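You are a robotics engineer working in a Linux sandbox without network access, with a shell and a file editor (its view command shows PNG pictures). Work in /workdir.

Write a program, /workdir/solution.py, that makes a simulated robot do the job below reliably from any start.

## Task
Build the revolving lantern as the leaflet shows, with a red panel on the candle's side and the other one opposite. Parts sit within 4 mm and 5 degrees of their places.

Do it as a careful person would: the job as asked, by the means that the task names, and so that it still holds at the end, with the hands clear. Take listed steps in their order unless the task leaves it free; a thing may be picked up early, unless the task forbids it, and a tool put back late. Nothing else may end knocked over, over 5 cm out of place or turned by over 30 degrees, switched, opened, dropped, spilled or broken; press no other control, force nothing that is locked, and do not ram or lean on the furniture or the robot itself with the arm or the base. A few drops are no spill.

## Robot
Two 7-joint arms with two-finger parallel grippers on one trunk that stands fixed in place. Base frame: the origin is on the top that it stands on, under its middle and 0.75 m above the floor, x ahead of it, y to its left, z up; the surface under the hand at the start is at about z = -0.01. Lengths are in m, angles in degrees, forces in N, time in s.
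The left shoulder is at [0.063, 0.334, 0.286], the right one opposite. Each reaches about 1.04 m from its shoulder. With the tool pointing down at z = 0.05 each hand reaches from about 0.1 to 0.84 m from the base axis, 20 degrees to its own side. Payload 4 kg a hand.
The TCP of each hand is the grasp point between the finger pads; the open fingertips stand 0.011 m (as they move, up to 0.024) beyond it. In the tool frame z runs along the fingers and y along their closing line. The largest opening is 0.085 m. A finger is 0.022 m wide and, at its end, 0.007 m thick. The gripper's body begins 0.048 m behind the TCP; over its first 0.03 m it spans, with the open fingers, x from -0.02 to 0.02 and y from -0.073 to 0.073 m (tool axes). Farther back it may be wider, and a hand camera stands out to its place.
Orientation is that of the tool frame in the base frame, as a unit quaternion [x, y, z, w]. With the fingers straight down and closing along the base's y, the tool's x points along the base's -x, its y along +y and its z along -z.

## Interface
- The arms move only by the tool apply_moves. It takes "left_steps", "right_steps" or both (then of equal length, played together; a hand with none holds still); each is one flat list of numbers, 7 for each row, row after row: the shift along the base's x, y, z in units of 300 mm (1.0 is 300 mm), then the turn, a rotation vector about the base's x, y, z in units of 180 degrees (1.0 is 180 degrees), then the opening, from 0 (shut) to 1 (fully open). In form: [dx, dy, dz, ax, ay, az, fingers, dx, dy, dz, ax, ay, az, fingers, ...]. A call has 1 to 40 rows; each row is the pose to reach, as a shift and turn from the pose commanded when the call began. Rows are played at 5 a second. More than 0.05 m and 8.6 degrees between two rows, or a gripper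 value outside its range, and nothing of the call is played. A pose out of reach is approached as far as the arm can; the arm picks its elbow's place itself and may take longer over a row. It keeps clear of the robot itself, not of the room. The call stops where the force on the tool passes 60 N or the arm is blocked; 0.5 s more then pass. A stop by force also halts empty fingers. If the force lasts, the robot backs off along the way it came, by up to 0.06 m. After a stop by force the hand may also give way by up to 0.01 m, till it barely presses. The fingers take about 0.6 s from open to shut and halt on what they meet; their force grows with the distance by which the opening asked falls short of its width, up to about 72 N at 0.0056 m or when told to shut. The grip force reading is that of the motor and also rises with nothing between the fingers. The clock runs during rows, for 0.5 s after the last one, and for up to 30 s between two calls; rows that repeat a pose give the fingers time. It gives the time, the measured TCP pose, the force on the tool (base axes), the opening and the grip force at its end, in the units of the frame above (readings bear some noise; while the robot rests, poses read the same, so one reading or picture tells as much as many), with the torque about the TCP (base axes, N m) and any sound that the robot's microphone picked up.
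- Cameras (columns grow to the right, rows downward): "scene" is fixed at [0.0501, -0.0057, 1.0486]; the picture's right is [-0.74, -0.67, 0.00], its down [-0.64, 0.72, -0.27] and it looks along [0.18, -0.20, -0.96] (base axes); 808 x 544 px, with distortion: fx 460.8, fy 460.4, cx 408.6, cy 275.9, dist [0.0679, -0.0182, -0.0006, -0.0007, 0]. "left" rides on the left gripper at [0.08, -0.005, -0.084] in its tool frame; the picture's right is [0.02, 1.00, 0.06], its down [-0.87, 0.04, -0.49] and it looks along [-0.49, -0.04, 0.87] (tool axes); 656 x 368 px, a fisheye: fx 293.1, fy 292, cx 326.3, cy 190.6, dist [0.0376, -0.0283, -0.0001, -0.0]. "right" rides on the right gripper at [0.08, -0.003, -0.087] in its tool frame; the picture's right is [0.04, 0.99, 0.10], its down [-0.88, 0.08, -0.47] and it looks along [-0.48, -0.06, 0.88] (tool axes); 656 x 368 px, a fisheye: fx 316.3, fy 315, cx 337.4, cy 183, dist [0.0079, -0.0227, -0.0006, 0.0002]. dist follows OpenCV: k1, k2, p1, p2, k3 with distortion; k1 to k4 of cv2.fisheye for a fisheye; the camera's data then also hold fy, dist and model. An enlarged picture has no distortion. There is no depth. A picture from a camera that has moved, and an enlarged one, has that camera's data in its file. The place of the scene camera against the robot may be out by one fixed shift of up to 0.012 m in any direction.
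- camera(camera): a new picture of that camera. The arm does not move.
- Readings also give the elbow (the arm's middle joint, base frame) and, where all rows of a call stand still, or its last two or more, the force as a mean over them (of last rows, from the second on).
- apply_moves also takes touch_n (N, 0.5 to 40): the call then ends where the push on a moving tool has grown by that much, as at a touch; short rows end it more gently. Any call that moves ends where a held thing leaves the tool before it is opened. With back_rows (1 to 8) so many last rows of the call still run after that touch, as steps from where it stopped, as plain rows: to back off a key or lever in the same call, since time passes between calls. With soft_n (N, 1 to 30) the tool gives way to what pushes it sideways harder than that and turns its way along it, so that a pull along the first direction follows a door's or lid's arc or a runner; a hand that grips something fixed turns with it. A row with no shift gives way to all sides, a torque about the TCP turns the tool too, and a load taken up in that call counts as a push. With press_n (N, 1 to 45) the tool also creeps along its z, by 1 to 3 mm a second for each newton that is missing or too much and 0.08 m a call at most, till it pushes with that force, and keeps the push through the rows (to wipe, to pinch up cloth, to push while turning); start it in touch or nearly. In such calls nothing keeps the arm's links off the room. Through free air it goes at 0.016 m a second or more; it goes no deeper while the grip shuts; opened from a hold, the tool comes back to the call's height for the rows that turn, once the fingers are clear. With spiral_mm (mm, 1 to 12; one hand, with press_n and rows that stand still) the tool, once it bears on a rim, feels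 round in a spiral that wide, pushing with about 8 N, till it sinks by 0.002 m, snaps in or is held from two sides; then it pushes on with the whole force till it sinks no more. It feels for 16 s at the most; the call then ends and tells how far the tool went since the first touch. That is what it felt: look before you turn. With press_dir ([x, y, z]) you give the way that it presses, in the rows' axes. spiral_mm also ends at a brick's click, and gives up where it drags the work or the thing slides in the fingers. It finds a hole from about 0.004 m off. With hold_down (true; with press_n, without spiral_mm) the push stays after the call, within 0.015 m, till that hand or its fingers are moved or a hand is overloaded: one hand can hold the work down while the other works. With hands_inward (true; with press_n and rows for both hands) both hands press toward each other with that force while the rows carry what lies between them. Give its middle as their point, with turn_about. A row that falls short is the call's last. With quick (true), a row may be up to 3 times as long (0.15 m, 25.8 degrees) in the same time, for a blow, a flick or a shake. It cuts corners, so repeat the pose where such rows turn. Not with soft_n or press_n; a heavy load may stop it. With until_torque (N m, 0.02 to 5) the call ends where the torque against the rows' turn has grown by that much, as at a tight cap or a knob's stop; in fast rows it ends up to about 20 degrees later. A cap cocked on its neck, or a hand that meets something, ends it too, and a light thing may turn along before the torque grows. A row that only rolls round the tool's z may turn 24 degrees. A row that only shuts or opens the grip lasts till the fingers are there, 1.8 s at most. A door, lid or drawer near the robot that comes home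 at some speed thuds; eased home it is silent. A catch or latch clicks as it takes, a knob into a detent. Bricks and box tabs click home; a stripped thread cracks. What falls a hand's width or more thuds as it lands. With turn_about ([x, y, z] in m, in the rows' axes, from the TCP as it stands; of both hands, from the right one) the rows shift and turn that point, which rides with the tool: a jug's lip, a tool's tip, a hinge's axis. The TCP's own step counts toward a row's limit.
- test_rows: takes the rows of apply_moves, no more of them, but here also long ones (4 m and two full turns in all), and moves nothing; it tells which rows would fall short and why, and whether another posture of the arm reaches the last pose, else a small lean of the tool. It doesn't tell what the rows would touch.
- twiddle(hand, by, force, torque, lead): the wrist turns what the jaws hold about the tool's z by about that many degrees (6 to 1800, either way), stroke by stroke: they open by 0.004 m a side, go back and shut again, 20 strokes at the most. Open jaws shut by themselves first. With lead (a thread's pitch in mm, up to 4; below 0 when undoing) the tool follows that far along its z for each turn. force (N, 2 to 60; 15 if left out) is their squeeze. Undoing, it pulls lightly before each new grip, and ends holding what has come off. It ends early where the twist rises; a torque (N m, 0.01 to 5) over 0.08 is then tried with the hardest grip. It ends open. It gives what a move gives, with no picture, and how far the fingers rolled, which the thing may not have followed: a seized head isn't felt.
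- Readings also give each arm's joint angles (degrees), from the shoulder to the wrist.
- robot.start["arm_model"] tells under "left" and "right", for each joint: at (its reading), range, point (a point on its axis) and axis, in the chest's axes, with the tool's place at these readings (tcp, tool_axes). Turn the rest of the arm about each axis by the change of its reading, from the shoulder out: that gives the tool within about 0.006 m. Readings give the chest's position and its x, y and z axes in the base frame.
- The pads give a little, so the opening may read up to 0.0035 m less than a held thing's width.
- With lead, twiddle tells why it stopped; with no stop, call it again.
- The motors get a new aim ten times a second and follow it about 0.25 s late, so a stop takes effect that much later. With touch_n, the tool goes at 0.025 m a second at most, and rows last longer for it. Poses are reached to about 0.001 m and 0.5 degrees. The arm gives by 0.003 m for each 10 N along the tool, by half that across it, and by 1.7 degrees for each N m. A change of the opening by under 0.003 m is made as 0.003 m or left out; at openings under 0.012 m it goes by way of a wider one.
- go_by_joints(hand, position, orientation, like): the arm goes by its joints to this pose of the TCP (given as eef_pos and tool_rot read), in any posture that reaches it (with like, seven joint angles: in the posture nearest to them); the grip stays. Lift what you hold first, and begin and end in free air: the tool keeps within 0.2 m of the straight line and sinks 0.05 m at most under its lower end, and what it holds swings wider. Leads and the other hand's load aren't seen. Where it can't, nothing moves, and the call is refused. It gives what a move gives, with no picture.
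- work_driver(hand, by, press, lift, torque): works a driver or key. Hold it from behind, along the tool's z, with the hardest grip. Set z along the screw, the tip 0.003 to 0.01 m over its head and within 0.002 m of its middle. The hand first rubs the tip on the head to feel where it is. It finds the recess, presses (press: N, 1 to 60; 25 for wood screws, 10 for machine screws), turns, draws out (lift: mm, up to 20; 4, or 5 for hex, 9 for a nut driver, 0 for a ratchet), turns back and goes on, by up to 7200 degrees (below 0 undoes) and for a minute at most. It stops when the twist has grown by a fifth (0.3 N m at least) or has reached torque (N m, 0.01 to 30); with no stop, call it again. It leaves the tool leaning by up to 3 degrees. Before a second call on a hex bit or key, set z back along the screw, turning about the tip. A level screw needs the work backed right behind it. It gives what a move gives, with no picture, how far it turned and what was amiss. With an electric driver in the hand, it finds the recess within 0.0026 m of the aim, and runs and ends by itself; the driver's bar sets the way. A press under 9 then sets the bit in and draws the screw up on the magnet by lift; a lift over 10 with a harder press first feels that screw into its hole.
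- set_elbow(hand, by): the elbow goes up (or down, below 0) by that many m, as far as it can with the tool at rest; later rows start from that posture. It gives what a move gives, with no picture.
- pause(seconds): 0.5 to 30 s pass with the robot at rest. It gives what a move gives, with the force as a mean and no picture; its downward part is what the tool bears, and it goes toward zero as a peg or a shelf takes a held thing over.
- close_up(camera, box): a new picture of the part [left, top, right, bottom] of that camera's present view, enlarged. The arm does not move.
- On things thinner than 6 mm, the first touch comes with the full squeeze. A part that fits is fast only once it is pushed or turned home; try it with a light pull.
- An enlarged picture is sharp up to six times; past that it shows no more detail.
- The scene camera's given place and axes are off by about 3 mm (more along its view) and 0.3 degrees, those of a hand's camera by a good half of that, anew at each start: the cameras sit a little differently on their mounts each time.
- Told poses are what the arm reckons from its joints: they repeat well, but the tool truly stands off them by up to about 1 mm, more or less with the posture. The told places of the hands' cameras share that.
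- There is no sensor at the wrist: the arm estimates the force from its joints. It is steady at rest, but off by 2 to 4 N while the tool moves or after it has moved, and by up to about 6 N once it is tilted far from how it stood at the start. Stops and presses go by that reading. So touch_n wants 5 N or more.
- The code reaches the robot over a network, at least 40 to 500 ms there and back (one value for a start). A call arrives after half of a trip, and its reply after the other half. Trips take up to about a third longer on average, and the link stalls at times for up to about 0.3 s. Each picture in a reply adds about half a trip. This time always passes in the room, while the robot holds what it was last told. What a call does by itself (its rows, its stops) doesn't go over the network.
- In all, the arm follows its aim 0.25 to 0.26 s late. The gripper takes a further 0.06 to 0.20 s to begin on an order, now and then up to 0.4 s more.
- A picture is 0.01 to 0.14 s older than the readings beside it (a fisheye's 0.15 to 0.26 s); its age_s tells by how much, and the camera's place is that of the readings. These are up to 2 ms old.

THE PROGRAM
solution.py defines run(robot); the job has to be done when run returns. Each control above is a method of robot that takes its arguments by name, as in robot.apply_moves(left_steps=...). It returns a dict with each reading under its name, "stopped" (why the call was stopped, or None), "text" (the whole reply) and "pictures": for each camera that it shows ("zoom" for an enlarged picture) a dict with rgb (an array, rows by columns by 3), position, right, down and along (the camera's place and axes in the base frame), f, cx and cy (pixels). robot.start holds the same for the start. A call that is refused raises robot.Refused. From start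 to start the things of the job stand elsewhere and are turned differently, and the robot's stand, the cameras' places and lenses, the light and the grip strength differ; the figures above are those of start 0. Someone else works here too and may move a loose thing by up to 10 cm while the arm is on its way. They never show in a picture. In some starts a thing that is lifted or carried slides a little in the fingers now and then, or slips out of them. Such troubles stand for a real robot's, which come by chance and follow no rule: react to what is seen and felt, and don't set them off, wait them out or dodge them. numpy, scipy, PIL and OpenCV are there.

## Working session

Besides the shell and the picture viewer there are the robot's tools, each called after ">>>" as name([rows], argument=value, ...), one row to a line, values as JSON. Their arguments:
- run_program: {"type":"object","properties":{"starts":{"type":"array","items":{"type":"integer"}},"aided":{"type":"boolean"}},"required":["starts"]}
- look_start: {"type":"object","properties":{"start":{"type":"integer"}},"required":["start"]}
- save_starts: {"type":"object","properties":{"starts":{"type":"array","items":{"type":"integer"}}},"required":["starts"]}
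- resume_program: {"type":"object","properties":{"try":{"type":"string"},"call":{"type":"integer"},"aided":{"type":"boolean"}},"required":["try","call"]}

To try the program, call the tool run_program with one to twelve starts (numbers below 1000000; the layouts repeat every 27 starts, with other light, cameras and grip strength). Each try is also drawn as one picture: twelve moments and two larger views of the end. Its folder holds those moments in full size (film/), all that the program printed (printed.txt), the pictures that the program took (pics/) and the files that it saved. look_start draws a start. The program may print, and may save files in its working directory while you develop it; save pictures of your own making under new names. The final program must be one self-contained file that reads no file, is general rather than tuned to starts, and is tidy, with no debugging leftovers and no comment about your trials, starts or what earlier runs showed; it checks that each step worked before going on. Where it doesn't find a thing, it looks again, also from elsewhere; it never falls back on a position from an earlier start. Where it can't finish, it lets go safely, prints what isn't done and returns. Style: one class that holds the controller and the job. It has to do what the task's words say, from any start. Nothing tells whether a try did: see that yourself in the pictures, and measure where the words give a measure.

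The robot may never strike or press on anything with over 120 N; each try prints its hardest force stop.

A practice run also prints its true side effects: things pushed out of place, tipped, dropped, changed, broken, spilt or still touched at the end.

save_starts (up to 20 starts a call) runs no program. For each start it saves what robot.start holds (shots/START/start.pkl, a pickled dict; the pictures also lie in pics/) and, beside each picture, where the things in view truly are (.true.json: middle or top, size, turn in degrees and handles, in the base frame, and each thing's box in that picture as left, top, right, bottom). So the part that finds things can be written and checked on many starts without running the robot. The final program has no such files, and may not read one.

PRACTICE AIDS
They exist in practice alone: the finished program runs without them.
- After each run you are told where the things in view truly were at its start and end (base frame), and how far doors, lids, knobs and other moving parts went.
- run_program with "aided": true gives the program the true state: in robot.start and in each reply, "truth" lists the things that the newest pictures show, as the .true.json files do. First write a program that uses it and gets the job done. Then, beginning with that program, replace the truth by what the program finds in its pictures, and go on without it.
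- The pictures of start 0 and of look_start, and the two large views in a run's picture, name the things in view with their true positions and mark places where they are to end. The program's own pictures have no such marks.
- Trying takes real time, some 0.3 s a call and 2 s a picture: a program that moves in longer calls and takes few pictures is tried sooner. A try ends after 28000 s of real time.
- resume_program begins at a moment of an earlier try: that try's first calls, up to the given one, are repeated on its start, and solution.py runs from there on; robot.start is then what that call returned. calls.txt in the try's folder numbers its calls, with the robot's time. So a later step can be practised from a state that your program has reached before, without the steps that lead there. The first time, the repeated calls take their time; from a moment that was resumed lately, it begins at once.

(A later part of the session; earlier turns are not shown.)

```bash
cd /workdir; sed -n 991,1440p solution.py
```

```text
        """The ways to take a part from the side, the easiest first: (cost, hand, grip, width)."""
        kind, plans = kind_of(name), []
        width = SIDE_HOLDS[kind][0] * MM * self.size
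        for hand, (cost, grip) in itertools.product(HANDS, side_grips(kind, self.size)):
            taking, spin = self.best_turn(hand, name, self.where(name), grip, width)
            plans.append((cost + taking, hand, spin @ grip, width))
        return feasible(plans)

    def plan_scoops(self, name):
        """The ways to get a pad under a panel that lies aslant on something, the easiest first: (cost, hand, scoop)."""
        pose, obstacles, plans = self.where(name), self.obstacles(name), []
        for hand, (cost, under, tipped, grip) in itertools.product(HANDS, scoops(self.size)):
            start, end = pose @ under, pose @ tipped @ grip
            effort = self.cost(hand, [start, start @ shift(z=-0.04), end, shift(z=0.2) @ end], SCOOP_OPENING, obstacles)
            plans.append((cost + effort + grip[2, 0], hand, under, tipped, grip))
        return feasible(plans)

    # ---- moving

    def play(self, hand, steps, **options):
        """Plays rows of shifts (m) and turns (rad); gives why the call was stopped, if it was."""
        steps = np.array(steps, float)
        rows = np.c_[steps[:, :3] / 0.3, steps[:, 3:] / np.pi, np.full(len(steps), self.opening[hand] / FULL_OPENING)]
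        self.readings.update(self.robot.apply_moves(**{f"{hand}_steps": rows.ravel().tolist()}, **options))
        return self.readings["stopped"]

    def is_at(self, hand, pose):
        miss = step_between(pose, self.tool(hand))
        return np.linalg.norm(miss[:3]) < 5 * MM and np.linalg.norm(miss[3:]) < 2 * DEG

    def move(self, hand, goal, stride=0.03, **options):
        """Goes straight to a pose; tells whether it got there."""
        start = self.aim[hand]
        step = step_between(start, goal)
        length, angle = np.linalg.norm(step[:3]), np.linalg.norm(step[3:])
        if length < 0.1 * MM and angle < 0.05 * DEG:
            return True
        count = min(40, int(np.ceil(max(length / stride, angle / (6 * DEG)))))
        stopped = self.play(hand, np.outer(np.arange(1, count + 1) / count, step), **options)
        way = (self.tool(hand)[:3, 3] - start[:3, 3]) @ step[:3] / max(length, MM) ** 2 if stopped else 1
        reached = nudged(start, step * np.clip(way, 0, 1))
        self.aim[hand] = reached if self.is_at(hand, reached) else self.tool(hand)
        return not stopped and self.is_at(hand, goal)

    def feel_down(self, hand, goal, stride=4 * MM):
        """Sinks toward a pose until something is met; gives the way that is left."""
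        direction = unit((goal - self.aim[hand])[:3, 3])
        self.move(hand, goal, stride, touch_n=8)
        return (goal - self.tool(hand))[:3, 3] @ direction

    def set_fingers(self, hand, opening):
        if opening != self.opening[hand]:
            self.opening[hand] = opening
            self.play(hand, np.zeros((3, 6)))

    def check_load(self, hand):
        for name in self.held_by(hand):
            width = self.things[name].side_width or self.top_width(name)
            if not max(MM, width - 4 * MM) < self.width(hand) < width + 2.5 * MM:
                self.lose(name, f"the {name} slipped out of the {hand} hand")

    def check_arrival(self, hand, arrived):
        self.check_load(hand)
        if not arrived:
            raise RuntimeError(f"the {hand} hand did not get where it was sent")

    def go(self, hand, goal, stride=0.03):
        """A straight move that has to arrive, with its load."""
        self.check_arrival(hand, self.move(hand, goal, stride))

    def go_by_joints(self, hand, goal):
        self.readings.update(self.robot.go_by_joints(
            hand=hand, position=goal[:3, 3].tolist(), orientation=Rotation.from_matrix(goal[:3, :3]).as_quat().tolist(),
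            like=joint_readings(hand, goal).tolist()))
        self.aim[hand] = goal if self.is_at(hand, goal) else self.tool(hand)
        self.check_arrival(hand, self.is_at(hand, goal))

    def follow(self, hand, path):
        """Goes through close poses, with the load. Rows let the elbow wander, so it is brought back up on the way."""
        for first in range(1, len(path), 7):
            leg = path[first:first + 7]
            stopped = self.play(hand, [step_between(self.aim[hand], pose) for pose in leg])
            arrived = not stopped and self.is_at(hand, leg[-1])
            self.aim[hand] = leg[-1] if arrived else self.tool(hand)
            self.check_arrival(hand, arrived)
            if np.abs(joint_readings(hand, leg[-1]) - self.readings[f"{hand}_joint angles"]).max() > 15:
                with suppress(self.robot.Refused):
                    self.go_by_joints(hand, leg[-1])

    def swing(self, hand, goal):
        """Goes to a pose by the joints; where that call is refused, goes the same way in rows."""
        try:
            self.go_by_joints(hand, goal)
        except self.robot.Refused:
            turning = np.abs(posture(hand, goal) - posture(hand, self.aim[hand])).sum()
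            self.follow(hand, joint_path(hand, self.aim[hand], goal, int(turning / (3 * DEG)) + 2))

    def risk(self, hand, path):
        """How near arm and load come to anything on a path: 0 far from it, over BLOCKED where they run into it."""
        other_arm = arm_balls(OTHER[hand], self.aim[OTHER[hand]], self.width(OTHER[hand]))
        load, bodies, rooms = self.load(hand, 5), [STAND, *self.bodies(hand)], []
        for tool in (path[0], path[-1], *path[1:-1:1 + len(path) // 36]):
            balls = np.vstack([arm_balls(hand, tool, self.width(hand)),
                               np.c_[apply(tool, load), np.full(len(load), 0.01)]])
            rooms.append(min(clearance(balls, bodies), gap(balls, other_arm), 0.02 + 0.3 * clearance(balls, [BACK])))
        nearness = np.maximum(1 - np.array(rooms) / min(0.04, 0.01 + max(0, min(rooms[:2]))), 0) ** 2
        return nearness.max() - nearness[:2].max() + BLOCKED * (min(rooms) < min(0, *rooms[:2]) - MM)

    def detour(self, hand, start, end):
        """A safe way by the joints, found by shifting the poses at which the arm halts: (risk, halts)."""
        best = (self.risk(hand, joint_path(hand, start, end, 30)), [])
        for trial in range(200):
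            if best[0] < 0.1 + 0.004 * trial:
                break
            count = 1 + (trial % 3 == 2)
            halts = best[1] if len(best[1]) == count and trial % 2 else joint_path(hand, start, end, count + 2)[1:-1]
            jolts = self.random.normal((0.02, 0, 0.02, 0, 0, 0), (0.07, 0.07, 0.05, 0.2, 0.2, 0.3), (count, 6))
            halts = [self.raised(hand, nudged(pose, jolt)) for pose, jolt in zip(halts, jolts)]
            if np.isfinite(sum(strain(hand, pose) for pose in halts)):
                route = [start, *halts, end]
                path = [pose for leg in zip(route, route[1:]) for pose in joint_path(hand, *leg, 34 // (count + 1))]
                best = min(best, (self.risk(hand, path) + 0.04 * count, halts), key=lambda option: option[0])
        return best

    def cross(self, hand, end):
        """Goes to another pose in free air by a safe way; a load is kept level where that can be done."""
        start, loaded = self.aim[hand], self.held_by(hand) or self.held_by(OTHER[hand])
        paths = level_paths(hand, start, end) if loaded else ()
        ways = [(self.risk(hand, path) + 0.002 * len(path), path) for path in paths]
        risk, path = min(ways, key=lambda way: way[0], default=(np.inf, None))
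        if risk < 0.35:
            self.follow(hand, path)
            return
        risk, halts = self.detour(hand, start, end)
        if risk >= BLOCKED:
            raise RuntimeError(f"the {hand} hand finds no free way")
        for pose in (*halts, end):
            self.swing(hand, pose)

    def travel(self, hand, goal):
        """Goes up into free air and across to above the goal; unless it is kept steady, the other arm makes room."""
        if not self.steady_hand:
            self.park(OTHER[hand])
        for pose in self.way_out(self.aim[hand], self.load(hand)):
            self.go(hand, pose)
        end = self.raised(hand, goal)
        if not self.is_at(hand, end):
            self.cross(hand, end)
        self.go(hand, end)

    def descend(self, hand, goal):
        for pose in (*self.way_out(goal, self.load(hand))[::-1], goal):
            self.go(hand, pose)

    @contextmanager
    def keeping_steady(self, hand):
        before, self.steady_hand = self.steady_hand, hand
        try:
            yield
        finally:
            self.steady_hand = before

    def park(self, hand):
        if not self.is_at(hand, self.raised(hand, self.rest[hand])):
            with self.keeping_steady(OTHER[hand]):
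                self.travel(hand, self.rest[hand])

    # ---- looking

    def snap(self, hand, points):
        """An enlarged picture that takes in these points, as far as the camera sees them."""
        lens = self.lens[hand]
        frame = np.array(lens["rgb"].shape[1::-1])
        camera = self.aim[hand] @ self.mount[hand]
        pixels = np.clip(fisheye_pixels(lens, camera, points), 0, frame)
        least = max(55, 0.05 * lens["f"] / np.linalg.norm(points.mean(0) - camera[:3, 3]))
        middle, half = (pixels.min(0) + pixels.max(0)) / 2, np.maximum(np.ptp(pixels, axis=0) / 2 + 16, least)
        corners = np.clip([middle - half, middle + half], 0, frame)
        self.readings.update(self.robot.pause(seconds=0.5))
        picture = self.robot.close_up(camera=hand, box=[int(value) for value in corners.ravel()])["pictures"]["zoom"]
        tool = camera_pose(picture) @ inverse(self.told_mount[hand])
        return {**make_view(picture, tool @ self.mount[hand]), "tool": tool,
                "fingers": [(finger_solids(self.width(hand)), tool),
                            (finger_solids(self.width(OTHER[hand])), self.aim[OTHER[hand]])]}

    def snap_things(self, hand, *names):
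        points = [apply(self.where(name), self.model(thing.kind)["edges"][:, :3])
                  for name, thing in self.things.items() if name in names or thing.holder in names]
        return self.snap(hand, np.vstack(points))

    def calibrate(self, hand):
        """Finds where the camera truly sits on the hand, from the open finger pads."""
        self.set_fingers(hand, FULL_OPENING)
        view = self.snap(hand, apply(self.aim[hand], bounds(PADS)))
        tool = view["tool"]
        poses = [tool @ shift(-depth, 0, depth) for depth in (0, 2 * MM, -2 * MM)]
        pads, _, share = match({**view, "fingers": []}, PADS, poses, [], [2 * MM] * 3 + [0] * 4, 5 * MM,
                               np.array([(0.7, 0, 0.7), (0, 1, 0)]) @ tool[:3, :3].T)
        if share > 0.6:
            self.mount[hand] = inverse(pads) @ tool @ self.mount[hand]
        return share > 0.6

    def look(self, sights, distances, points):
        """Pictures of the points from the handiest of the sights, poses whose z points at the eye, at each distance."""
        options, obstacles = [], self.obstacles(*self.free_hands())
        for hand, (rank, sight) in itertools.product(self.free_hands(), enumerate(sights)):
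            eye = shift(*self.mount[hand][:3, 3]) @ SIGHT_LINE
            tools = [self.raised(hand, sight @ DOWN @ shift(z=-distance) @ inverse(eye)) for distance in distances]
            way = np.abs(posture(hand, tools[0]) - posture(hand, self.aim[hand])).max()
            bother = 0.1 * way + 0.2 * self.is_at(hand, self.rest[hand]) + len(self.held_by(hand)) + 0.01 * rank
            options.append((self.cost(hand, tools, self.width(hand), obstacles) + bother, hand, tools))
        hand, tools = cheapest(options, "no hand gets a view")
        self.travel(hand, tools[0])
        views = []
        for tool in tools:
            self.go(hand, tool)
            views.append(self.snap(hand, points))
        return views

    def overview(self, x, y):
        """A wide picture of the table round a spot, in a list; the list is empty if no hand gets there."""
        spot = shift(x, y, self.table)
        for distance, rolls, slants in ((0.58, (90, -90), (0,)), (0.52, (90, -90, 70, -70, 110, -110), (0, 10)),
                                        (0.45, ROLLS, (0, 20, -20))):
            sights = [spot @ turn("y", slant * DEG) @ turn("z", roll * DEG) for slant in slants for roll in rolls]
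            with suppress(RuntimeError):
                return self.look(sights, [distance], apply(spot, rectangle(330, 210, 0, pitch=100)[:, :3] * MM))
        return []

    def look_round(self, middle, distance, points):
        """Slanted pictures of the points from three sides, as far as a hand gets there."""
        views = []
        for side in (100, 0, -100):
            sights = [shift(*middle) @ turn("z", (side + aside) * DEG) @ turn("y", slant * DEG) @ turn("z", roll * DEG)
                      for slant in (24, 12, 0) for aside in (0, 25, -25) for roll in ROLLS]
            with suppress(RuntimeError):
                views += self.look(sights, [distance], points)
        return views

    def rack_seats(self, name):
        return {"post rack": [self.seat(x, 0, DECK) for x in range(-100, 101, 50)],
                "panel rack": [self.seat(0, y, 4) for y in range(-60, 61, 40)]}.get(name, [])

    def locate(self, name, views):
        """Looks for a thing that stands on the table, anywhere in these pictures; tells whether it is there."""
        (period, probes), model, found = COLOURINGS[name], self.whole(name), []
        sizes = (1,) if "base" in self.things else (0.94, 0.97, 1, 1.03, 1.06)
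        last = turn("z", heading(self.where(name)) if name in self.things else 0)
        turns = [shift(z=self.table) @ last @ turn("z", yaw * DEG) for yaw in range(-period // 2, period // 2 + 1, 6)]
        peaks = [(*peak, view) for view in views for peak in colour_peaks(view, probes * (*[self.size] * 3, 1), turns)]
        spread = [0.02, 0.02, 0, 0, 0, 0.2 * bool(period), 0.005 * len(sizes)]
        for colour, place, view in sorted(peaks, key=lambda peak: -peak[0])[:5]:
            poses = [place @ turn("z", yaw * DEG) for yaw in ((0, 3, -3, 6, -6, 9, -9, 12, -12) if period else (0,))]
            for size in sizes if colour > 0.55 else ():
                pose, _, share = match(view, scaled(model, size), poses, [], spread, 0.02)
                found.append((share * colour, pose))
        merit, pose = max(found, key=lambda pair: pair[0], default=(0, None))
        if merit > 0.42:
            self.note(name, None, pose)
        return merit > 0.42

    def search(self, name, views=()):
        """Finds a loose thing that stands: in the pictures given or from above its last place, else from all round."""
        if name in self.things:
            views = self.overview(*self.where(name)[:2, 3])
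            if self.held_by(name) and any(self.refit(view, name, 0.12) for view in views):
                return
        if not (self.locate(name, views) or any(self.locate(name, self.overview(*spot)) for spot in SECOND_SURVEY)):
            raise RuntimeError(f"the {name} is nowhere to be seen")

    def search_round(self, name, x, y, ignored):
        """The pose of a lost part near a spot, seen from afar and again from close by; None if it isn't there."""
        model, spot = self.model(kind_of(name)), np.array([x, y, self.table])
        bodies = dict(zip(self.things, self.bodies()))
        blocks = [bodies.pop(block) for block in ("base", "post rack", "panel rack")]
        bodies = [*bodies.values(), *ignored, STAND]
        guesses = [self.home(name) @ shift(z=min(abs(angle), 20) * MM) @ turn("x", angle * DEG)
                   for angle in (12, -12, 23, -23, 42, -42)]
        points = spot + circle(160, 20, pitch=80)[:, :3] * MM
        for distance, enough in ((0.42, 0.3), (0.3, GOOD_SHARE)):
            views = self.look_round(points.mean(0), distance, points)
            merit, pose = find_stray(views, model, spot, blocks, bodies, guesses) if len(views) > 1 else (0, None)
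            if merit < enough:
                return None
            guesses, points = [pose] * 4, widened(apply(pose, bounds(model)))
            spot[:2] = points.mean(0)[:2]
        return pose

    def search_fallen(self, name):
        """Finds a part in whatever pose it has come to rest, beginning where it was last seen."""
        for hand in HANDS:
            self.park(hand)
            self.set_fingers(hand, FULL_OPENING)
        last = self.last_seen[name][:2, 3]
        spots = [last, last, *sorted(SECOND_SURVEY, key=lambda spot: np.linalg.norm(spot - last))]
        for index, spot in enumerate(spots):
            pose = self.search_round(name, *spot, [] if index == 1 else [OFF_TABLE])
            if pose is not None:
                break
        else:
            raise RuntimeError(f"the {name} is nowhere to be seen")
        if kind_of(name) == "panel":
            ends = (pose, pose @ self.seat(0, 0, 108) @ turn("y", np.pi))
            pose = min(ends, key=lambda foot: np.linalg.norm(foot[:2, 3] - last) + 1.5 * foot[2, 3])
            pose = pose @ turn("z", np.pi * (pose[2, 1] < 0))
        self.note(name, None, shift(*pose[:3, 3]) @ turn("z", heading(pose)) if upright(pose) else pose)

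    def find_again(self, name):
        """Deals with a loose thing that is not where it was."""
        trouble = f"the {name} is not where it was"
        if kind_of(name) in HANDLING:
            self.lose(name, trouble)
        self.search(name)
        raise RuntimeError(trouble)

    def refit(self, view, name, radius, enough=GOOD_SHARE):
        """Updates the pose of a loose thing that should be within `radius` of its place; tells whether it is."""
        last = self.where(name)
        tipped = not upright(last)
        twist = 0 if name in ("candle", "drum") and not tipped else 5 * radius
        spread = [radius / 2, radius / 2, 0.7 * MM, *[(1.5 if tipped else 0.2) * DEG] * 2, twist, 0.004]
        count = int(np.ceil(twist / (4.5 * DEG)))
        yaws = sorted(np.linspace(-twist, twist, 2 * count + 1) / 2, key=abs)
        poses = [nudged(last, np.array([0, 0, 0, 0, 0, yaw])) for yaw in yaws]
        pose, _, share = match(view, self.whole(name), poses, self.bodies(name), spread, radius)
        if share > enough:
            self.note(name, None, nudged(last, step_between(last, pose) * (1, 1, tipped, tipped, tipped, 1)))
        return share > enough

    def inspect(self, name, slants, distances):
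        """Close pictures of a loose thing, from a slant toward its y axis and from each of the distances."""
        middle = self.where(name) @ shift(z=0.04)
        sights = [middle @ turn("x", slant * DEG) @ turn("z", roll * DEG) for slant in slants for roll in ROLLS]
        return self.look(sights, distances, apply(self.where(name), 1.1 * bounds(self.whole(name))))

    def measure_base(self):
        """Finds the cup's side, and from two distances the size of the parts and the height of the table."""
        spread, rows, eyes, sides = [0.01, 0.01, 0, 0.3 * DEG, 0.3 * DEG, 0.1, 0.05], [], [], []
        for view in self.inspect("base", (0, 12, -12, 24, -24), (0.47, 0.28)):
            starts = [(size, self.where("base")) for size in np.arange(0.9, 1.11, 0.02)]
            for radius in (0.012, 0.002):
                fits = [(*match(view, scaled(MODELS["base"], size), [pose], [], spread, radius), size)
                        for size, pose in starts]
                pose, factor, share, size = max(fits, key=lambda result: result[2])
                starts = [(size * factor, pose @ turn("z", yaw * DEG)) for yaw in (0, 90, 180, 270)]
            if share < 0.6:
                raise RuntimeError("the base is not where it was")
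            eyes.append(view["camera"][:3, 3])
            rows.append(np.c_[np.eye(3), (eyes[-1] - pose[:3, 3]) / (size * factor)])
            sides.append(pose[:3, 0])
        solution, misfit = np.linalg.lstsq(np.vstack(rows), np.concatenate(eyes), rcond=None)[:2]
        if misfit.sum() > (3 * MM) ** 2 or sides[0] @ sides[1] < 0.9:
            raise RuntimeError("the two pictures of the base do not agree")
        self.table, self.size = solution[2:]
        self.note("base", None, shift(*solution[:3]) @ turn("z", heading(pose)))

    def read_post_rack(self):
        """Tells the spindle from the posts; they are numbered from the robot's left to its right."""
        view, = self.inspect("post rack", (22, -22, 10, -10), (0.36,))
        if not self.locate("post rack", [view]):
            raise RuntimeError("the post rack is not where it was")
        rack = self.where("post rack")
        seats = sorted(self.rack_seats("post rack"), key=lambda seat: -(rack @ seat)[1, 3])
        spread = [MM, MM, 0, DEG, DEG, 4 * DEG, 0]
        likeness = {kind: np.array([fit([view], self.model(kind), rack @ seat, self.bodies(), spread)[2]
                                    for seat in seats]) for kind in ("post", "spindle")}
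        self.note("spindle", "post rack", seats.pop(np.argmax(likeness["spindle"] - likeness["post"])))
        for number, seat in enumerate(seats, 1):
            self.note(f"post {number}", "post rack", seat)
        self.sorted_racks.add("post rack")

    def read_panel_rack(self):
        """Tells the two red panels from the two yellow ones."""
        view, = self.inspect("panel rack", (30, -30, 20, -20), (0.36,))
        if not self.locate("panel rack", [view]):
            raise RuntimeError("the panel rack is not where it was")
        rack, seats, greens = self.where("panel rack"), self.rack_seats("panel rack"), []
        screens = [*view["fingers"], *self.bodies(), (self.whole("panel rack")["solids"], rack)]
        paper = np.array(list(itertools.product((-36, -31, -26, 26, 31, 36), (-2, 2), range(20, 94, 4)))) * MM
        for seat in seats:
            points = apply(rack @ seat, paper * self.size)
            pixels = project(view, points[in_sight(points, view["camera"][:3, 3], screens)])
            column, row = np.rint(pixels[in_frame(view, pixels)]).astype(int).T
            if len(row) < 10:
                raise RuntimeError("the panels are not in view")
            greens.append(np.median(view["image"][row, column, 1] / (view["image"][row, column, 0] + 1)))
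        for rank, index in enumerate(np.argsort(greens)):
            self.note(f"{'red' if rank < 2 else 'yellow'} panel {rank % 2 + 1}", "panel rack", seats[index])
        self.sorted_racks.add("panel rack")

    def survey(self):
        """Finds all things of the job."""
        self.things.clear()
        self.sorted_racks.clear()
        for hand in HANDS:
            self.park(hand)
            self.calibrate(hand)
        views = [view for spot in SURVEY for view in self.overview(*spot)]
        for name, examine in (("base", self.measure_base), ("panel rack", self.read_panel_rack),
                              ("post rack", self.read_post_rack), ("crown", None), ("drum", None), ("candle", None)):
            self.search(name, views)
            if examine:
                self.persist(examine, partial(self.search, name), tries=4)
        self.homes = dict(self.things)

    def fit_held(self, view, name):
        """Updates how a part sits in the fingers; it counts as having slid down only where that fits clearly better."""
        tool, thing, fits = view["tool"], self.things[name], []
        pads, taken = tool @ shift(z=0.012), tool @ thing.first_pose
        model = self.model("panel's top bar" if thing.kind == "panel" else thing.kind)
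        wobble = {"crown": 2, "panel": 0.1}.get(thing.kind, 0.8) * DEG
        lever = np.eye(7)
        lever[3:6, 3:6] = tool[:3, :3]
        lever[:3, 3:6] = np.cross(tool[:3, :3].T, taken[:3, 3] - pads[:3, 3]).T
        for doubt, slip in ((0, 0.8 * MM), (0.04, 8 * MM)):
            spread = lever * (0.5 * MM, 0.5 * MM, slip, wobble, 0.25 * DEG, wobble, 0.01)
            poses = [shift(z=-drop * slip) @ taken for drop in (0, 0.7, 1.4, 2.1, -0.7)]
            pose, _, share = match(view, model, poses, self.bodies(name), spread @ spread.T, 0.4 * slip,
                                   [(0, 0, 1), np.cross(tool[:3, 1], (0, 0, 1))])
            if pose[2, 3] < taken[2, 3] + 2.5 * MM:
                fits.append((share - doubt, pose))
        share, pose = max(fits, key=lambda pair: pair[0], default=(0, None))
        if share > GOOD_SHARE:
            thing.pose = inverse(tool) @ pose

    def fit_seated(self, view, name, place):
        """The pose of a part that should stand at this place in a holder, or None if it isn't seen there."""
        spread = [MM, MM, MM, 1.5 * DEG, 1.5 * DEG, 3 * DEG * (HANDLING[kind_of(name)].symmetry <= 4), 0.006]
        poses = [place @ turn("x", angle * DEG) for angle in (0, 1, -1, 2, -2)]
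        pose, _, share = match(view, self.model(kind_of(name)), poses, self.bodies(name), spread, 3 * MM)
        return pose @ turn("z", heading(place) - heading(pose)) if share > GOOD_SHARE else None

    def check_seated(self, view, name):
        """The pose of a part in its holder; if the picture shows its place without it, it is lost."""
        place = self.where(name)
        if len(edges_in_view(view, self.model(kind_of(name)), place, self.bodies(name))[0]) < 25:
            return place
        pose = self.fit_seated(view, name, place)
        if pose is None:
            self.lose(name, f"the {name} does not stand in the {self.things[name].holder}")
        return pose

    def vantage(self, hand, name, goal):
        """The nearest pose in free air over the goal from which fingers and load leave a thing in view."""
        above, lens, options = self.raised(hand, goal), self.lens[hand], []
        model, obstacles = self.whole(name), self.obstacles(hand)
        for x, y in itertools.product((0, 0.07, -0.07, 0.14, -0.14, 0.21, -0.21), repeat=2):
            tool = shift(x, y) @ above
            camera = tool @ self.mount[hand]
            points, _ = visible_edges(model, self.where(name), camera[:3, 3])
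```

```bash
cd /workdir; sed -n 1441,1901p solution.py
```

```text
            screens = [(finger_solids(self.width(hand)), tool),
                       *((self.whole(part)["solids"], tool @ self.things[part].pose) for part in self.held_by(hand))]
            pixels = fisheye_pixels(lens, camera, points)
            seen = in_sight(points, camera[:3, 3], screens) & in_frame({"image": lens["rgb"]}, pixels)
            effort = np.hypot(x, y) + 0.04 * self.cost(hand, [tool, (tool + above) / 2], self.width(hand), obstacles)
            options.append((effort - min(seen.mean(), 0.55), tool))
        return min((1, above), *options, key=lambda option: option[0])[1]

    def approach(self, hand, name, goal):
        """Brings the hand to goal(), a tool pose that depends on the named thing and on the load.

        Both are looked at from free air and again from close by, where the load hides more; gives the last picture.
        """
        self.travel(hand, self.vantage(hand, name, goal()))
        for radius, enough, advance in ((0.015, GOOD_SHARE, self.descend), (0.003, 0.8 * GOOD_SHARE, self.go)):
            view = self.snap_things(hand, name, *self.held_by(hand))
            for part in self.held_by(hand):
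                self.fit_held(view, part)
            if not self.refit(view, name, radius, enough):
                self.find_again(name)
            advance(hand, goal())
        return view

    # ---- taking and setting down

    def shut_on(self, hand, name, pose, side_width=None):
        """Shuts the fingers on a part at this pose; if they don't get it, opens them again."""
        width = side_width or self.top_width(name)
        self.set_fingers(hand, 0.0)
        if abs(self.width(hand) - width) > 2 * MM:
            self.set_fingers(hand, max(width, self.width(hand)) + PLAY)
            self.lose(name, f"the fingers did not shut on the {name} as they should")
        self.note(name, hand, inverse(self.aim[hand]) @ pose, side_width)
        self.last_seen[name] = pose

    def reach(self, hand, name, tool):
        """Moves the open fingers round a part."""
        start = self.aim[hand]
        if self.feel_down(hand, tool) > 2.5 * MM:
            self.go(hand, start)
            raise RuntimeError(f"the fingers met something on the way to the {name}")

    def grasp(self, hand, name, grip, side_width=None):
        """Takes hold of a part where it is."""
        thing = self.things[name]
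        top = bounds(self.model(thing.kind))[:, 2].max() - HANDLING[thing.kind].pad_end * self.size
        self.set_fingers(hand, (side_width or self.top_width(name)) + PLAY)
        view = self.approach(hand, thing.holder or name,
                             lambda: backed_off(self.where(name) @ grip, self.where(name), top + 0.015))
        pose = self.check_seated(view, name) if thing.holder else self.where(name)
        self.go(hand, backed_off(pose @ grip, self.where(name), top + 0.008))
        self.reach(hand, name, pose @ grip)
        self.shut_on(hand, name, pose, side_width)

    def scoop(self, name, hand, under, tipped, grip):
        """Tips a panel up by a raised edge and shuts the fingers on that edge."""
        self.set_fingers(hand, SCOOP_OPENING)
        self.approach(hand, name, lambda: self.where(name) @ under @ shift(z=-0.035))
        pose = self.where(name)
        self.reach(hand, name, pose @ under)
        self.go(hand, pose @ tipped @ grip, 4 * MM)
        self.set_fingers(hand, 0.0)
        self.go(hand, shift(z=0.02) @ self.aim[hand], 6 * MM)
        self.shut_on(hand, name, self.aim[hand] @ inverse(grip), self.top_width(name))

    def drag(self, name):
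        """Draws a part that lies toward more open table, with the shut fingers pressed on its bulk."""
        pose, solids = self.where(name), self.model(kind_of(name))["solids"]
        obstacles, options = self.obstacles(name), []
        points, bulk = apply(pose, bounds({"solids": solids}, 5)), max(solids, key=lambda solid: solid[3:6].prod())

        def room(way):
            rooms = distances(np.vstack([points + way / 2, points + way]), [STAND, BACK, *self.bodies(name)])
            return np.sqrt(np.clip(rooms, 0, 0.08)).mean() + 0.004 * self.variety * self.random.random()

        way = shift(*max((0.05 * turn("z", side * DEG)[:3, 0] for side in ROLLS), key=room))
        for along in (0, 0.7, -0.7):
            top = apply(pose, bulk[:3] + (0, 0, along * bulk[5]))
            while distances(top[None], [(solids, pose)])[0] < 0:
                top[2] += MM
            for hand, yaw, tilt in itertools.product(HANDS, ROLLS, (0, 15, -15, 30, -30, 45, -45)):
                tool = shift(*top) @ pressing(yaw * DEG, tilt * DEG)
                tools = [tool, way @ tool, *self.way_out(shift(z=0.03) @ tool, self.load(hand))]
                effort = self.cost(hand, tools, 0, obstacles)
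                options.append((effort + abs(tilt) / 7 + 4 * abs(along), hand, inverse(pose) @ tool))
        hand, touch = cheapest(options, f"no hand reaches the {name}")
        self.set_fingers(hand, 0.0)
        self.approach(hand, name, lambda: shift(z=0.03) @ self.where(name) @ touch)
        self.go(hand, shift(z=0.012) @ self.where(name) @ touch)
        self.feel_down(hand, shift(z=-0.01) @ self.where(name) @ touch, 1.5 * MM)
        self.move(hand, way @ self.aim[hand], 4 * MM)
        self.move(hand, shift(z=0.02) @ self.aim[hand], 4 * MM)
        self.note(name, None, way @ self.where(name))

    def plan_offers(self, name, goal):
        """Poses in mid-air for the hand that holds a part from the side, such that the other hand gets at its top."""
        thing, obstacles, options = self.things[name], self.obstacles(name), []
        giver, taker, back = thing.holder, OTHER[thing.holder], shift(z=-0.08)
        plans = [(cost + self.best_turn(taker, name, goal, grip)[0], grip)
                 for cost, grip in grips(thing.kind, self.size, True)]
        spins = np.linspace(0, 2 * np.pi, min(4, HANDLING[thing.kind].symmetry), endpoint=False)
        for (cost, grip), spin in itertools.product(sorted(plans, key=lambda plan: plan[0])[:7], spins):
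            meeting = thing.pose @ turn("z", spin) @ grip
            leftward, up = SIDES[giver] * unit(meeting[:3, 2] - (0, 0, 1)), -unit(meeting[:3, 2] + (1e-6, 0, 1))
            vee = block_diag([np.cross(leftward, up), leftward, up], 1)
            for x, pitch, yaw in itertools.product((0.32, 0.42), (0, -25), (0, 25, -25)):
                tool = shift(x, 0, self.table + 0.33) @ turn("z", yaw * DEG) @ turn("y", pitch * DEG) @ vee
                giving = self.cost(giver, [tool, tool @ back], thing.side_width, obstacles)
                taking = self.cost(taker, [tool @ meeting, tool @ meeting @ back], self.top_width(name) + PLAY,
                                   obstacles, arm_balls(giver, tool, thing.side_width + PLAY))
                options.append((cost + taking + giving, tool))
        return feasible(options)

    def look_at_held(self, name):
        """The free hand looks how a part sits in the other one, as squarely on the pads as it can."""
        thing, model = self.things[name], self.model(kind_of(name))
        tool, corners = self.aim[thing.holder], apply(self.where(name), bounds(model, 3))
        fingers, pads = [(finger_solids(self.width(thing.holder)), tool)], tool @ shift(z=0.015)

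        def drawback(sight):
            seen = in_sight(corners, apply(sight, (0, 0, 0.28)), fingers).mean()
            return -min(abs(sight[:3, 2] @ tool[:3, 1]), 0.7) * seen

        sides = [shift(*corners.mean(0)) @ turn("z", side * DEG) @ turn("y", slant * DEG)
                 for slant in (75, 55, 35) for side in ROLLS]
        sights = [sight @ turn("z", roll * DEG) for sight in sorted(sides, key=drawback) for roll in ROLLS]
        view, = self.look(sights, [0.28], widened(corners))
        spread = block_diag(*[tool[:3, :3]] * 2, 1) * (8 * MM, MM, 8 * MM, DEG, 8 * DEG, DEG, 0.003)
        poses = [pads @ turn("y", angle * DEG) @ inverse(pads) @ self.where(name)
                 for angle in sorted(range(-24, 25, 2), key=abs)]
        pose, _, share = match(view, model, poses, [], spread @ spread.T, 0.02, tool[:3, ::2].T)
        if share < GOOD_SHARE:
            raise RuntimeError(f"the {name} is not seen in the {thing.holder} hand")
        self.note(name, thing.holder, inverse(tool) @ pose, thing.side_width)

    def check_grip(self, hand, name):
        """Lifts a part that may have turned in the fingers into free air, for the other hand to look at."""
        self.travel(hand, self.aim[hand])
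        with self.keeping_steady(hand), suppress(RuntimeError):
            self.look_at_held(name)

    def hand_over(self, name, goal):
        """Passes a part that is held from the side to the other hand, which takes it by its top.

        If that hand does not reach the goal, it takes the part so that it can put it back.
        """
        giver, width = self.things[name].holder, self.things[name].side_width
        offers = self.plan_offers(name, goal)
        if not offers:
            goal = self.home(name)
            offers = self.plan_offers(name, goal)
        self.travel(giver, *cheapest(offers, f"the hands can't pass the {name} between them"))
        self.set_fingers(OTHER[giver], self.top_width(name) + PLAY)
        with self.keeping_steady(giver):
            self.look_at_held(name)
            taker, grip = cheapest(self.plan_grips(name, goal), f"the other hand does not get at the {name}")
            pose = self.where(name)
            self.travel(taker, backed_off(pose @ grip, pose, 0.08))
            self.reach(taker, name, pose @ grip)
            self.shut_on(taker, name, pose)
        self.set_fingers(giver, width + PLAY)
        self.go(giver, self.aim[giver] @ shift(z=-0.08), 0.01)

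    def rack_follows(self, hand, seat):
        """Lifts the gripped part out bit by bit, and tells whether the post rack comes along; if so, sets it back."""
        low, rack, step = self.aim[hand], self.where("post rack"), 0.011
        poses = [rack, *(shift(z=step) @ rack @ seat @ turn("y", angle * DEG) @ inverse(seat)
                         for angle in (0, 1.4, -1.4, 2.8, -2.8))]
        for count in (1, 2, 3):
            self.go(hand, shift(z=count * step) @ low, 3 * MM)
            view = self.snap_things(hand, "post rack")
            fits = [fit([view], self.whole("post rack"), pose, self.bodies("post rack"),
                        [2 * MM, 2 * MM, 2 * MM, DEG, DEG, 2 * DEG, 0], reach=8) for pose in poses]
            pose = max(fits, key=lambda result: result[2])[0]
            if (pose @ seat - rack @ seat)[2, 3] > 4 * MM:
                return self.feel_down(hand, low, 2 * MM) < HANDLING["post"].entry * self.size - 1.5 * MM
        return False

    def plan_pulls(self, name, goal):
        """The ways to grip a tight part while the other hand bears on the rack: (cost, hand, grip, brace)."""
        rack, x = self.where("post rack"), self.things[name].pose[0, 3] / (MM * self.size)
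        spots = [rack @ self.seat(at, 0, DECK) for at in (x - 75, x + 75) if abs(at) < 110]
        obstacles, options = self.obstacles("post rack") + [(self.whole(part)["solids"], self.where(part))
                                                            for part in self.held_by("post rack")], []
        for cost, hand, grip in self.plan_grips(name, goal):
            puller = np.vstack([arm_balls(hand, shift(z=up) @ self.where(name) @ grip, 0.035) for up in (0, 0.05, 0.1)])
            for spot, yaw, tilt in itertools.product(spots, ROLLS, (35, -35, 45, -45)):
                brace = spot @ pressing(yaw * DEG, tilt * DEG)
                tools = [brace @ shift(z=-back) for back in (0, 0.1, 0.24)]
                options.append((cost + self.cost(OTHER[hand], tools, 0, obstacles, puller), hand, grip, brace))
        return feasible(options)

    def make_room(self, hand, name, goal):
        """Slides the post rack by the gripped tight part, a little way from its place, so that both hands get at it."""
        rack, obstacles, options = self.where("post rack"), [STAND, *self.bodies("post rack")], []
        place, grip = rack @ inverse(self.rack_offset), inverse(rack) @ self.aim[hand]
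        for x, y, yaw in itertools.product((0, 0.02, -0.02), (0, 0.03, -0.03), (0, 17, -17)):
            pose = place @ shift(x, y) @ turn("z", yaw * DEG)
            if distances(apply(pose, bounds(self.model("post rack"), 9)), obstacles).min() > 0.02:
                self.note("post rack", None, pose)
                effort = self.cost(hand, [pose @ grip], self.top_width(name) + PLAY, obstacles) + 10 * np.hypot(x, y)
                options += [(effort + plan[0], pose) for plan in self.plan_pulls(name, goal)[:1]]
        self.note("post rack", None, rack)
        pose, = cheapest(options, "the post rack can't be slid to where both hands get at it")
        self.move(hand, pose @ grip, 3 * MM)
        pose = self.aim[hand] @ inverse(grip)
        self.note("post rack", None, shift(*pose[:2, 3], rack[2, 3]) @ turn("z", heading(pose)))
        self.rack_offset = inverse(place) @ self.where("post rack")

    def pull_up(self, hand, name):
        """Pulls steadily on a tight part till it is out; where the arm gives under the pull, aims against that."""
        start = aim = self.aim[hand]
        force = float(np.clip(0.4 * self.readings[f"{hand}_gripper_force"], 8, 18))
        for _ in range(90):
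            steps = np.outer(ramp(np.arange(40), -1, 4), step_between(self.aim[hand], aim) * (1, 1, 0, 1, 1, 1))
            if self.play(hand, steps, press_n=force, press_dir=[0, 0, 1]):
                self.aim[hand] = self.tool(hand)
                aim = nudged(start, step_between(self.tool(hand), aim))
            else:
                self.aim[hand] = shift(z=(self.tool(hand) - aim)[2, 3]) @ aim
            self.check_load(hand)
            if self.aim[hand][2, 3] > start[2, 3] + 0.036:
                return
        raise RuntimeError(f"the {name} does not come out of the rack")

    def draw_out(self, hand, name, brace):
        """Draws a tight part out of the rack while the other hand holds the rack down."""
        helper = OTHER[hand]
        self.set_fingers(helper, 0.0)
        with self.keeping_steady(hand):
            self.travel(helper, brace @ shift(z=-0.24))
        standoff = self.aim[helper]
        try:
            self.go(helper, shift(z=0.012) @ brace)
            if abs(self.feel_down(helper, shift(z=-0.008) @ brace, 2 * MM) - 0.008) > 0.006:
                raise RuntimeError("the helping hand missed the post rack")
            self.play(helper, np.zeros((8, 6)), press_n=30, press_dir=[0, 0, -1], hold_down=True)
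            self.aim[helper] = self.tool(helper)
            self.pull_up(hand, name)
        finally:
            self.move(helper, shift(z=0.012) @ self.aim[helper], 4 * MM)
            self.move(helper, standoff)
            self.park(helper)

    def take_tight(self, hand, name, goal):
        """Takes a part that this hand has gripped and found tight in the post rack."""
        try:
            if self.variety or not self.plan_pulls(name, goal):
                self.make_room(hand, name, goal)
        finally:
            self.set_fingers(hand, self.top_width(name) + PLAY)
        hand, grip, brace = cheapest(self.plan_pulls(name, goal), "the two hands find no room at the post rack")
        source = self.things[name]
        self.grasp(hand, name, grip)
        try:
            self.draw_out(hand, name, brace)
        except (RuntimeError, self.robot.Refused):
            if name in self.things and self.where(name)[2, 3] < self.last_seen[name][2, 3] + 0.03:
                self.set_fingers(hand, self.top_width(name) + PLAY)
                self.things[name] = source
            raise
        self.homes[name] = self.homes["spindle"]        # an empty seat that does not bind
        self.aim[hand] = self.tool(hand)
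        if lean(self.where(name)) > DEG:
            self.check_grip(hand, name)

    def take(self, name, goal):
        """Picks a part up: by its top, so that it can be set down at the goal, else by an edge or from the side."""
        source, pose = self.things[name], self.where(name)
        top_plans = self.plan_grips(name, goal)
        awkward = not source.holder and (lean(pose) > 60 * DEG or not top_plans)
        if awkward and source.kind in SIDE_HOLDS and not upright(pose) and (plans := self.plan_side_grips(name)):
            _, hand, grip, width = plans[0]
            self.grasp(hand, name, grip, width)
        elif awkward and source.kind == "panel" and abs(pose[2, 1]) > 0.7 and (plans := self.plan_scoops(name)):
            self.scoop(name, *plans[0][1:])
        elif top_plans:
            _, hand, grip = top_plans[0]
            self.grasp(hand, name, grip)
            if source.holder == "post rack" and self.rack_follows(hand, source.pose):
                risen = max(0.0, (self.where(name) - self.last_seen[name])[2, 3])
                self.note(name, "post rack", shift(z=risen) @ source.pose)
                self.take_tight(hand, name, goal)
        else:
            if not source.holder:
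                self.drag(name)
            raise RuntimeError(f"the fingers had no room to take the {name}")
        if source.holder != "post rack":
            hand, up = self.things[name].holder, (pose if lean(pose) < 40 * DEG else np.eye(4))[:3, 2]
            self.go(hand, shift(*0.025 * up) @ self.aim[hand], 6 * MM)

    def feel_in(self, hand, goal, guided, beyond):
        """Lowers the load till it bears; where that is on a rim, lifts it and tries close by.

        Tells whether it bears between `guided` over the goal and `beyond` under it.
        """
        across = unit(goal[:3, 1] * (1, 1, 0))
        for x, y in PECKS:
            aside = shift(*MM * (x * np.cross(across, (0, 0, 1)) + y * across)) @ goal
            if x or y:
                self.go(hand, shift(z=4 * MM) @ self.aim[hand])
                self.go(hand, shift(z=(self.aim[hand] - goal)[2, 3]) @ aside)
            left = self.feel_down(hand, shift(z=-beyond) @ aside, 2.5 * MM)
            if left < beyond + guided:
                if left > beyond + 2 * MM:
                    left = self.feel_down(hand, shift(z=-beyond) @ aside, 1.5 * MM)
                return left > 0.7 * MM
        return False

    def insert(self, name, holder, seat):
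        """Lowers a held part into its seat, lets go, and checks that it sits there."""
        thing, handling = self.things[name], HANDLING[kind_of(name)]
        hand = thing.holder
        spin, = cheapest([self.best_turn(hand, name, self.where(holder) @ seat, inverse(thing.pose))],
                         f"the {hand} hand does not get the {name} to the {holder}")

        def goal():
            return self.where(holder) @ seat @ spin @ inverse(thing.pose)

        self.approach(hand, holder, lambda: shift(z=handling.entry * self.size + 0.012) @ goal())
        slid = max(0.0, (self.aim[hand] @ (thing.first_pose - thing.pose))[2, 3])
        bears = self.feel_in(hand, goal(), handling.guided, slid + 3.5 * MM)
        self.check_load(hand)
        if not bears:
            self.check_grip(hand, name)
            raise RuntimeError(f"the {name} did not come to bear in its seat")
        self.set_fingers(hand, self.top_width(name) + PLAY)
        self.note(name, holder, seat)
        self.move(hand, shift(z=0.06) @ self.aim[hand], 0.015)
        view = self.snap_things(hand, holder)
        self.refit(view, holder, 0.004)
        self.check_seated(view, name)

    def open_place(self, name):
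        """Where the hand can let go of its part, as low as may be: between the things, since there is table there."""
        thing, obstacles, options = self.things[name], [BACK, *self.obstacles(name)], []
        hand, feet = thing.holder, [home.pose[:3, 3] for home in self.homes.values() if not home.holder]
        spots = np.vstack([np.linspace(*pair, 9) for pair in itertools.combinations(feet, 2)])
        rooms = distances(spots, obstacles[:-1])
        for index, yaw, tilt in itertools.product(np.argsort(-rooms)[:20], ROLLS, range(-72, 73, 6)):
            tool = turn("z", yaw * DEG) @ DOWN @ turn("y", tilt * DEG)
            points = apply(tool, self.load(hand, 4))
            way = spots[index] - (*points.mean(0)[:2], points[:, 2].min())
            if distances(points + way, obstacles[:-1]).min() > 0.01:
                tool = shift(*way) @ tool
                effort = self.cost(hand, [tool, self.raised(hand, tool)], FULL_OPENING / 2, obstacles)
                options.append((effort + 200 * np.ptp(points[:, 2]) - 100 * rooms[index], tool @ thing.pose))
        return cheapest(options, f"there is no place to lay the {name} down")[0]

    def put_back(self, name):
        """Sets a held part down where it came from or, if the hand does not get it there, on open table."""
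        thing, home = self.things[name], self.homes[name]
        hand, grip = thing.holder, inverse(thing.pose)
        effort, spin = self.best_turn(hand, name, self.home(name), grip)
        if thing.side_width:
            place = self.last_seen[name]
        elif np.isinf(effort):
            place = self.open_place(name)
        elif home.holder:
            self.insert(name, home.holder, home.pose)
            return
        else:
            place = home.pose @ spin
        self.travel(hand, place @ grip)
        self.descend(hand, shift(z=0.03) @ place @ grip)
        self.feel_down(hand, shift(z=-0.03) @ place @ grip, 2.5 * MM)
        self.set_fingers(hand, self.width(hand) + PLAY)
        self.note(name, None, place)

    def persist(self, action, remedy=None, tries=12):
        """Does an action; where it fails, applies the remedy and repeats it, in other ways if a trouble recurs."""
        troubles = []
        try:
            while True:
                try:
                    return action()
                except (RuntimeError, self.robot.Refused) as trouble:
                    self.variety = 4 * troubles.count(str(trouble))
                    troubles.append(str(trouble))
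                    if len(troubles) == tries:
                        raise
                    print(f"{trouble}; trying again")
                    if remedy:
                        remedy()
        finally:
            self.variety = 0

    def recover(self, name, seat):
        """Looks for a lost part: in its rack or its seat on the base, if it was lost over them, then all round."""
        home = self.homes[name]
        for holder, place in ((home.holder, home.pose), ("base", seat)):
            if holder and np.linalg.norm((self.where(holder) @ place - self.last_seen[name])[:2, 3]) < 0.1:
                view, = self.inspect(holder, (22, -22, 10, -10), (0.36,))
                if not self.refit(view, holder, 0.015):
                    self.find_again(holder)
                if self.fit_seated(view, name, self.where(holder) @ place) is not None:
                    self.note(name, holder, place)
                    return
        self.search_fallen(name)

    def carry(self, name, seat):
        """Brings a part to its seat on the base, from wherever it is by now."""
        if name not in self.things:
            self.recover(name, seat)
        if self.things[name].holder == "base":
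            return
        goal = self.where("base") @ seat
        if self.things[name].holder not in HANDS:
            self.take(name, goal)
        if self.things[name].side_width:
            self.hand_over(name, goal)
        thing = self.things[name]
        if np.isinf(self.best_turn(thing.holder, name, goal, inverse(thing.pose))[0]):
            self.put_back(name)
            raise RuntimeError(f"the {name} had to be set down for a new grip")
        self.insert(name, "base", seat)

    def build_in(self, name, seat):
        self.persist(lambda: self.carry(name, seat))

    def steps(self):
        """The leaflet's steps, as pairs of a part and its seat on the base."""
        yield "candle", self.seat(CUP, 0, DECK)
        yield "spindle", self.seat(0, 0, DECK)
        yield "drum", self.seat(0, 0, DECK + 33.5)
        corners = sorted((self.seat(i * CORNER, j * CORNER, DECK) for i, j in QUADRANTS),
                         key=lambda seat: np.linalg.norm((self.where("base") @ seat)[:3, 3] - SHOULDERS["right"]))
        for number, seat in enumerate(corners, 1):
            yield f"post {number}", seat
        sides = {"yellow panel 1": 0, "yellow panel 2": 180, "red panel 1": -90, "red panel 2": 90}
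        for name in sorted(sides, key=lambda name: -np.linalg.norm(self.where(name)[:3, 3] - SHOULDERS["right"])):
            yield name, self.seat(0, CORNER, DECK, sides[name] * DEG)
        yield "crown", self.seat(0, 0, DECK + 110)

    def clear_hands(self):
        """Sets down what the hands still hold and takes them away from the work."""
        chores = [partial(self.put_back, name) for hand in HANDS for name in self.held_by(hand)]
        for chore in (*chores, *(partial(self.park, hand) for hand in HANDS)):
            try:
                self.persist(chore, tries=2)
            except (RuntimeError, self.robot.Refused) as trouble:
                print(f"While clearing the hands, {trouble}.")

    def run(self):
        missing = ["all parts"]
        try:
            self.persist(self.survey, tries=2)
            seats = dict(self.steps())
            missing = list(seats)
            for name, seat in seats.items():
                self.build_in(name, seat)
                missing.remove(name)
            print("The lantern is built.")
        except (RuntimeError, self.robot.Refused) as trouble:
            print(f"Not done, because {trouble}. Still to be built in: {', '.join(missing)}.")
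        finally:
            self.clear_hands()


def run(robot):
    LanternBuilder(robot).run()
```

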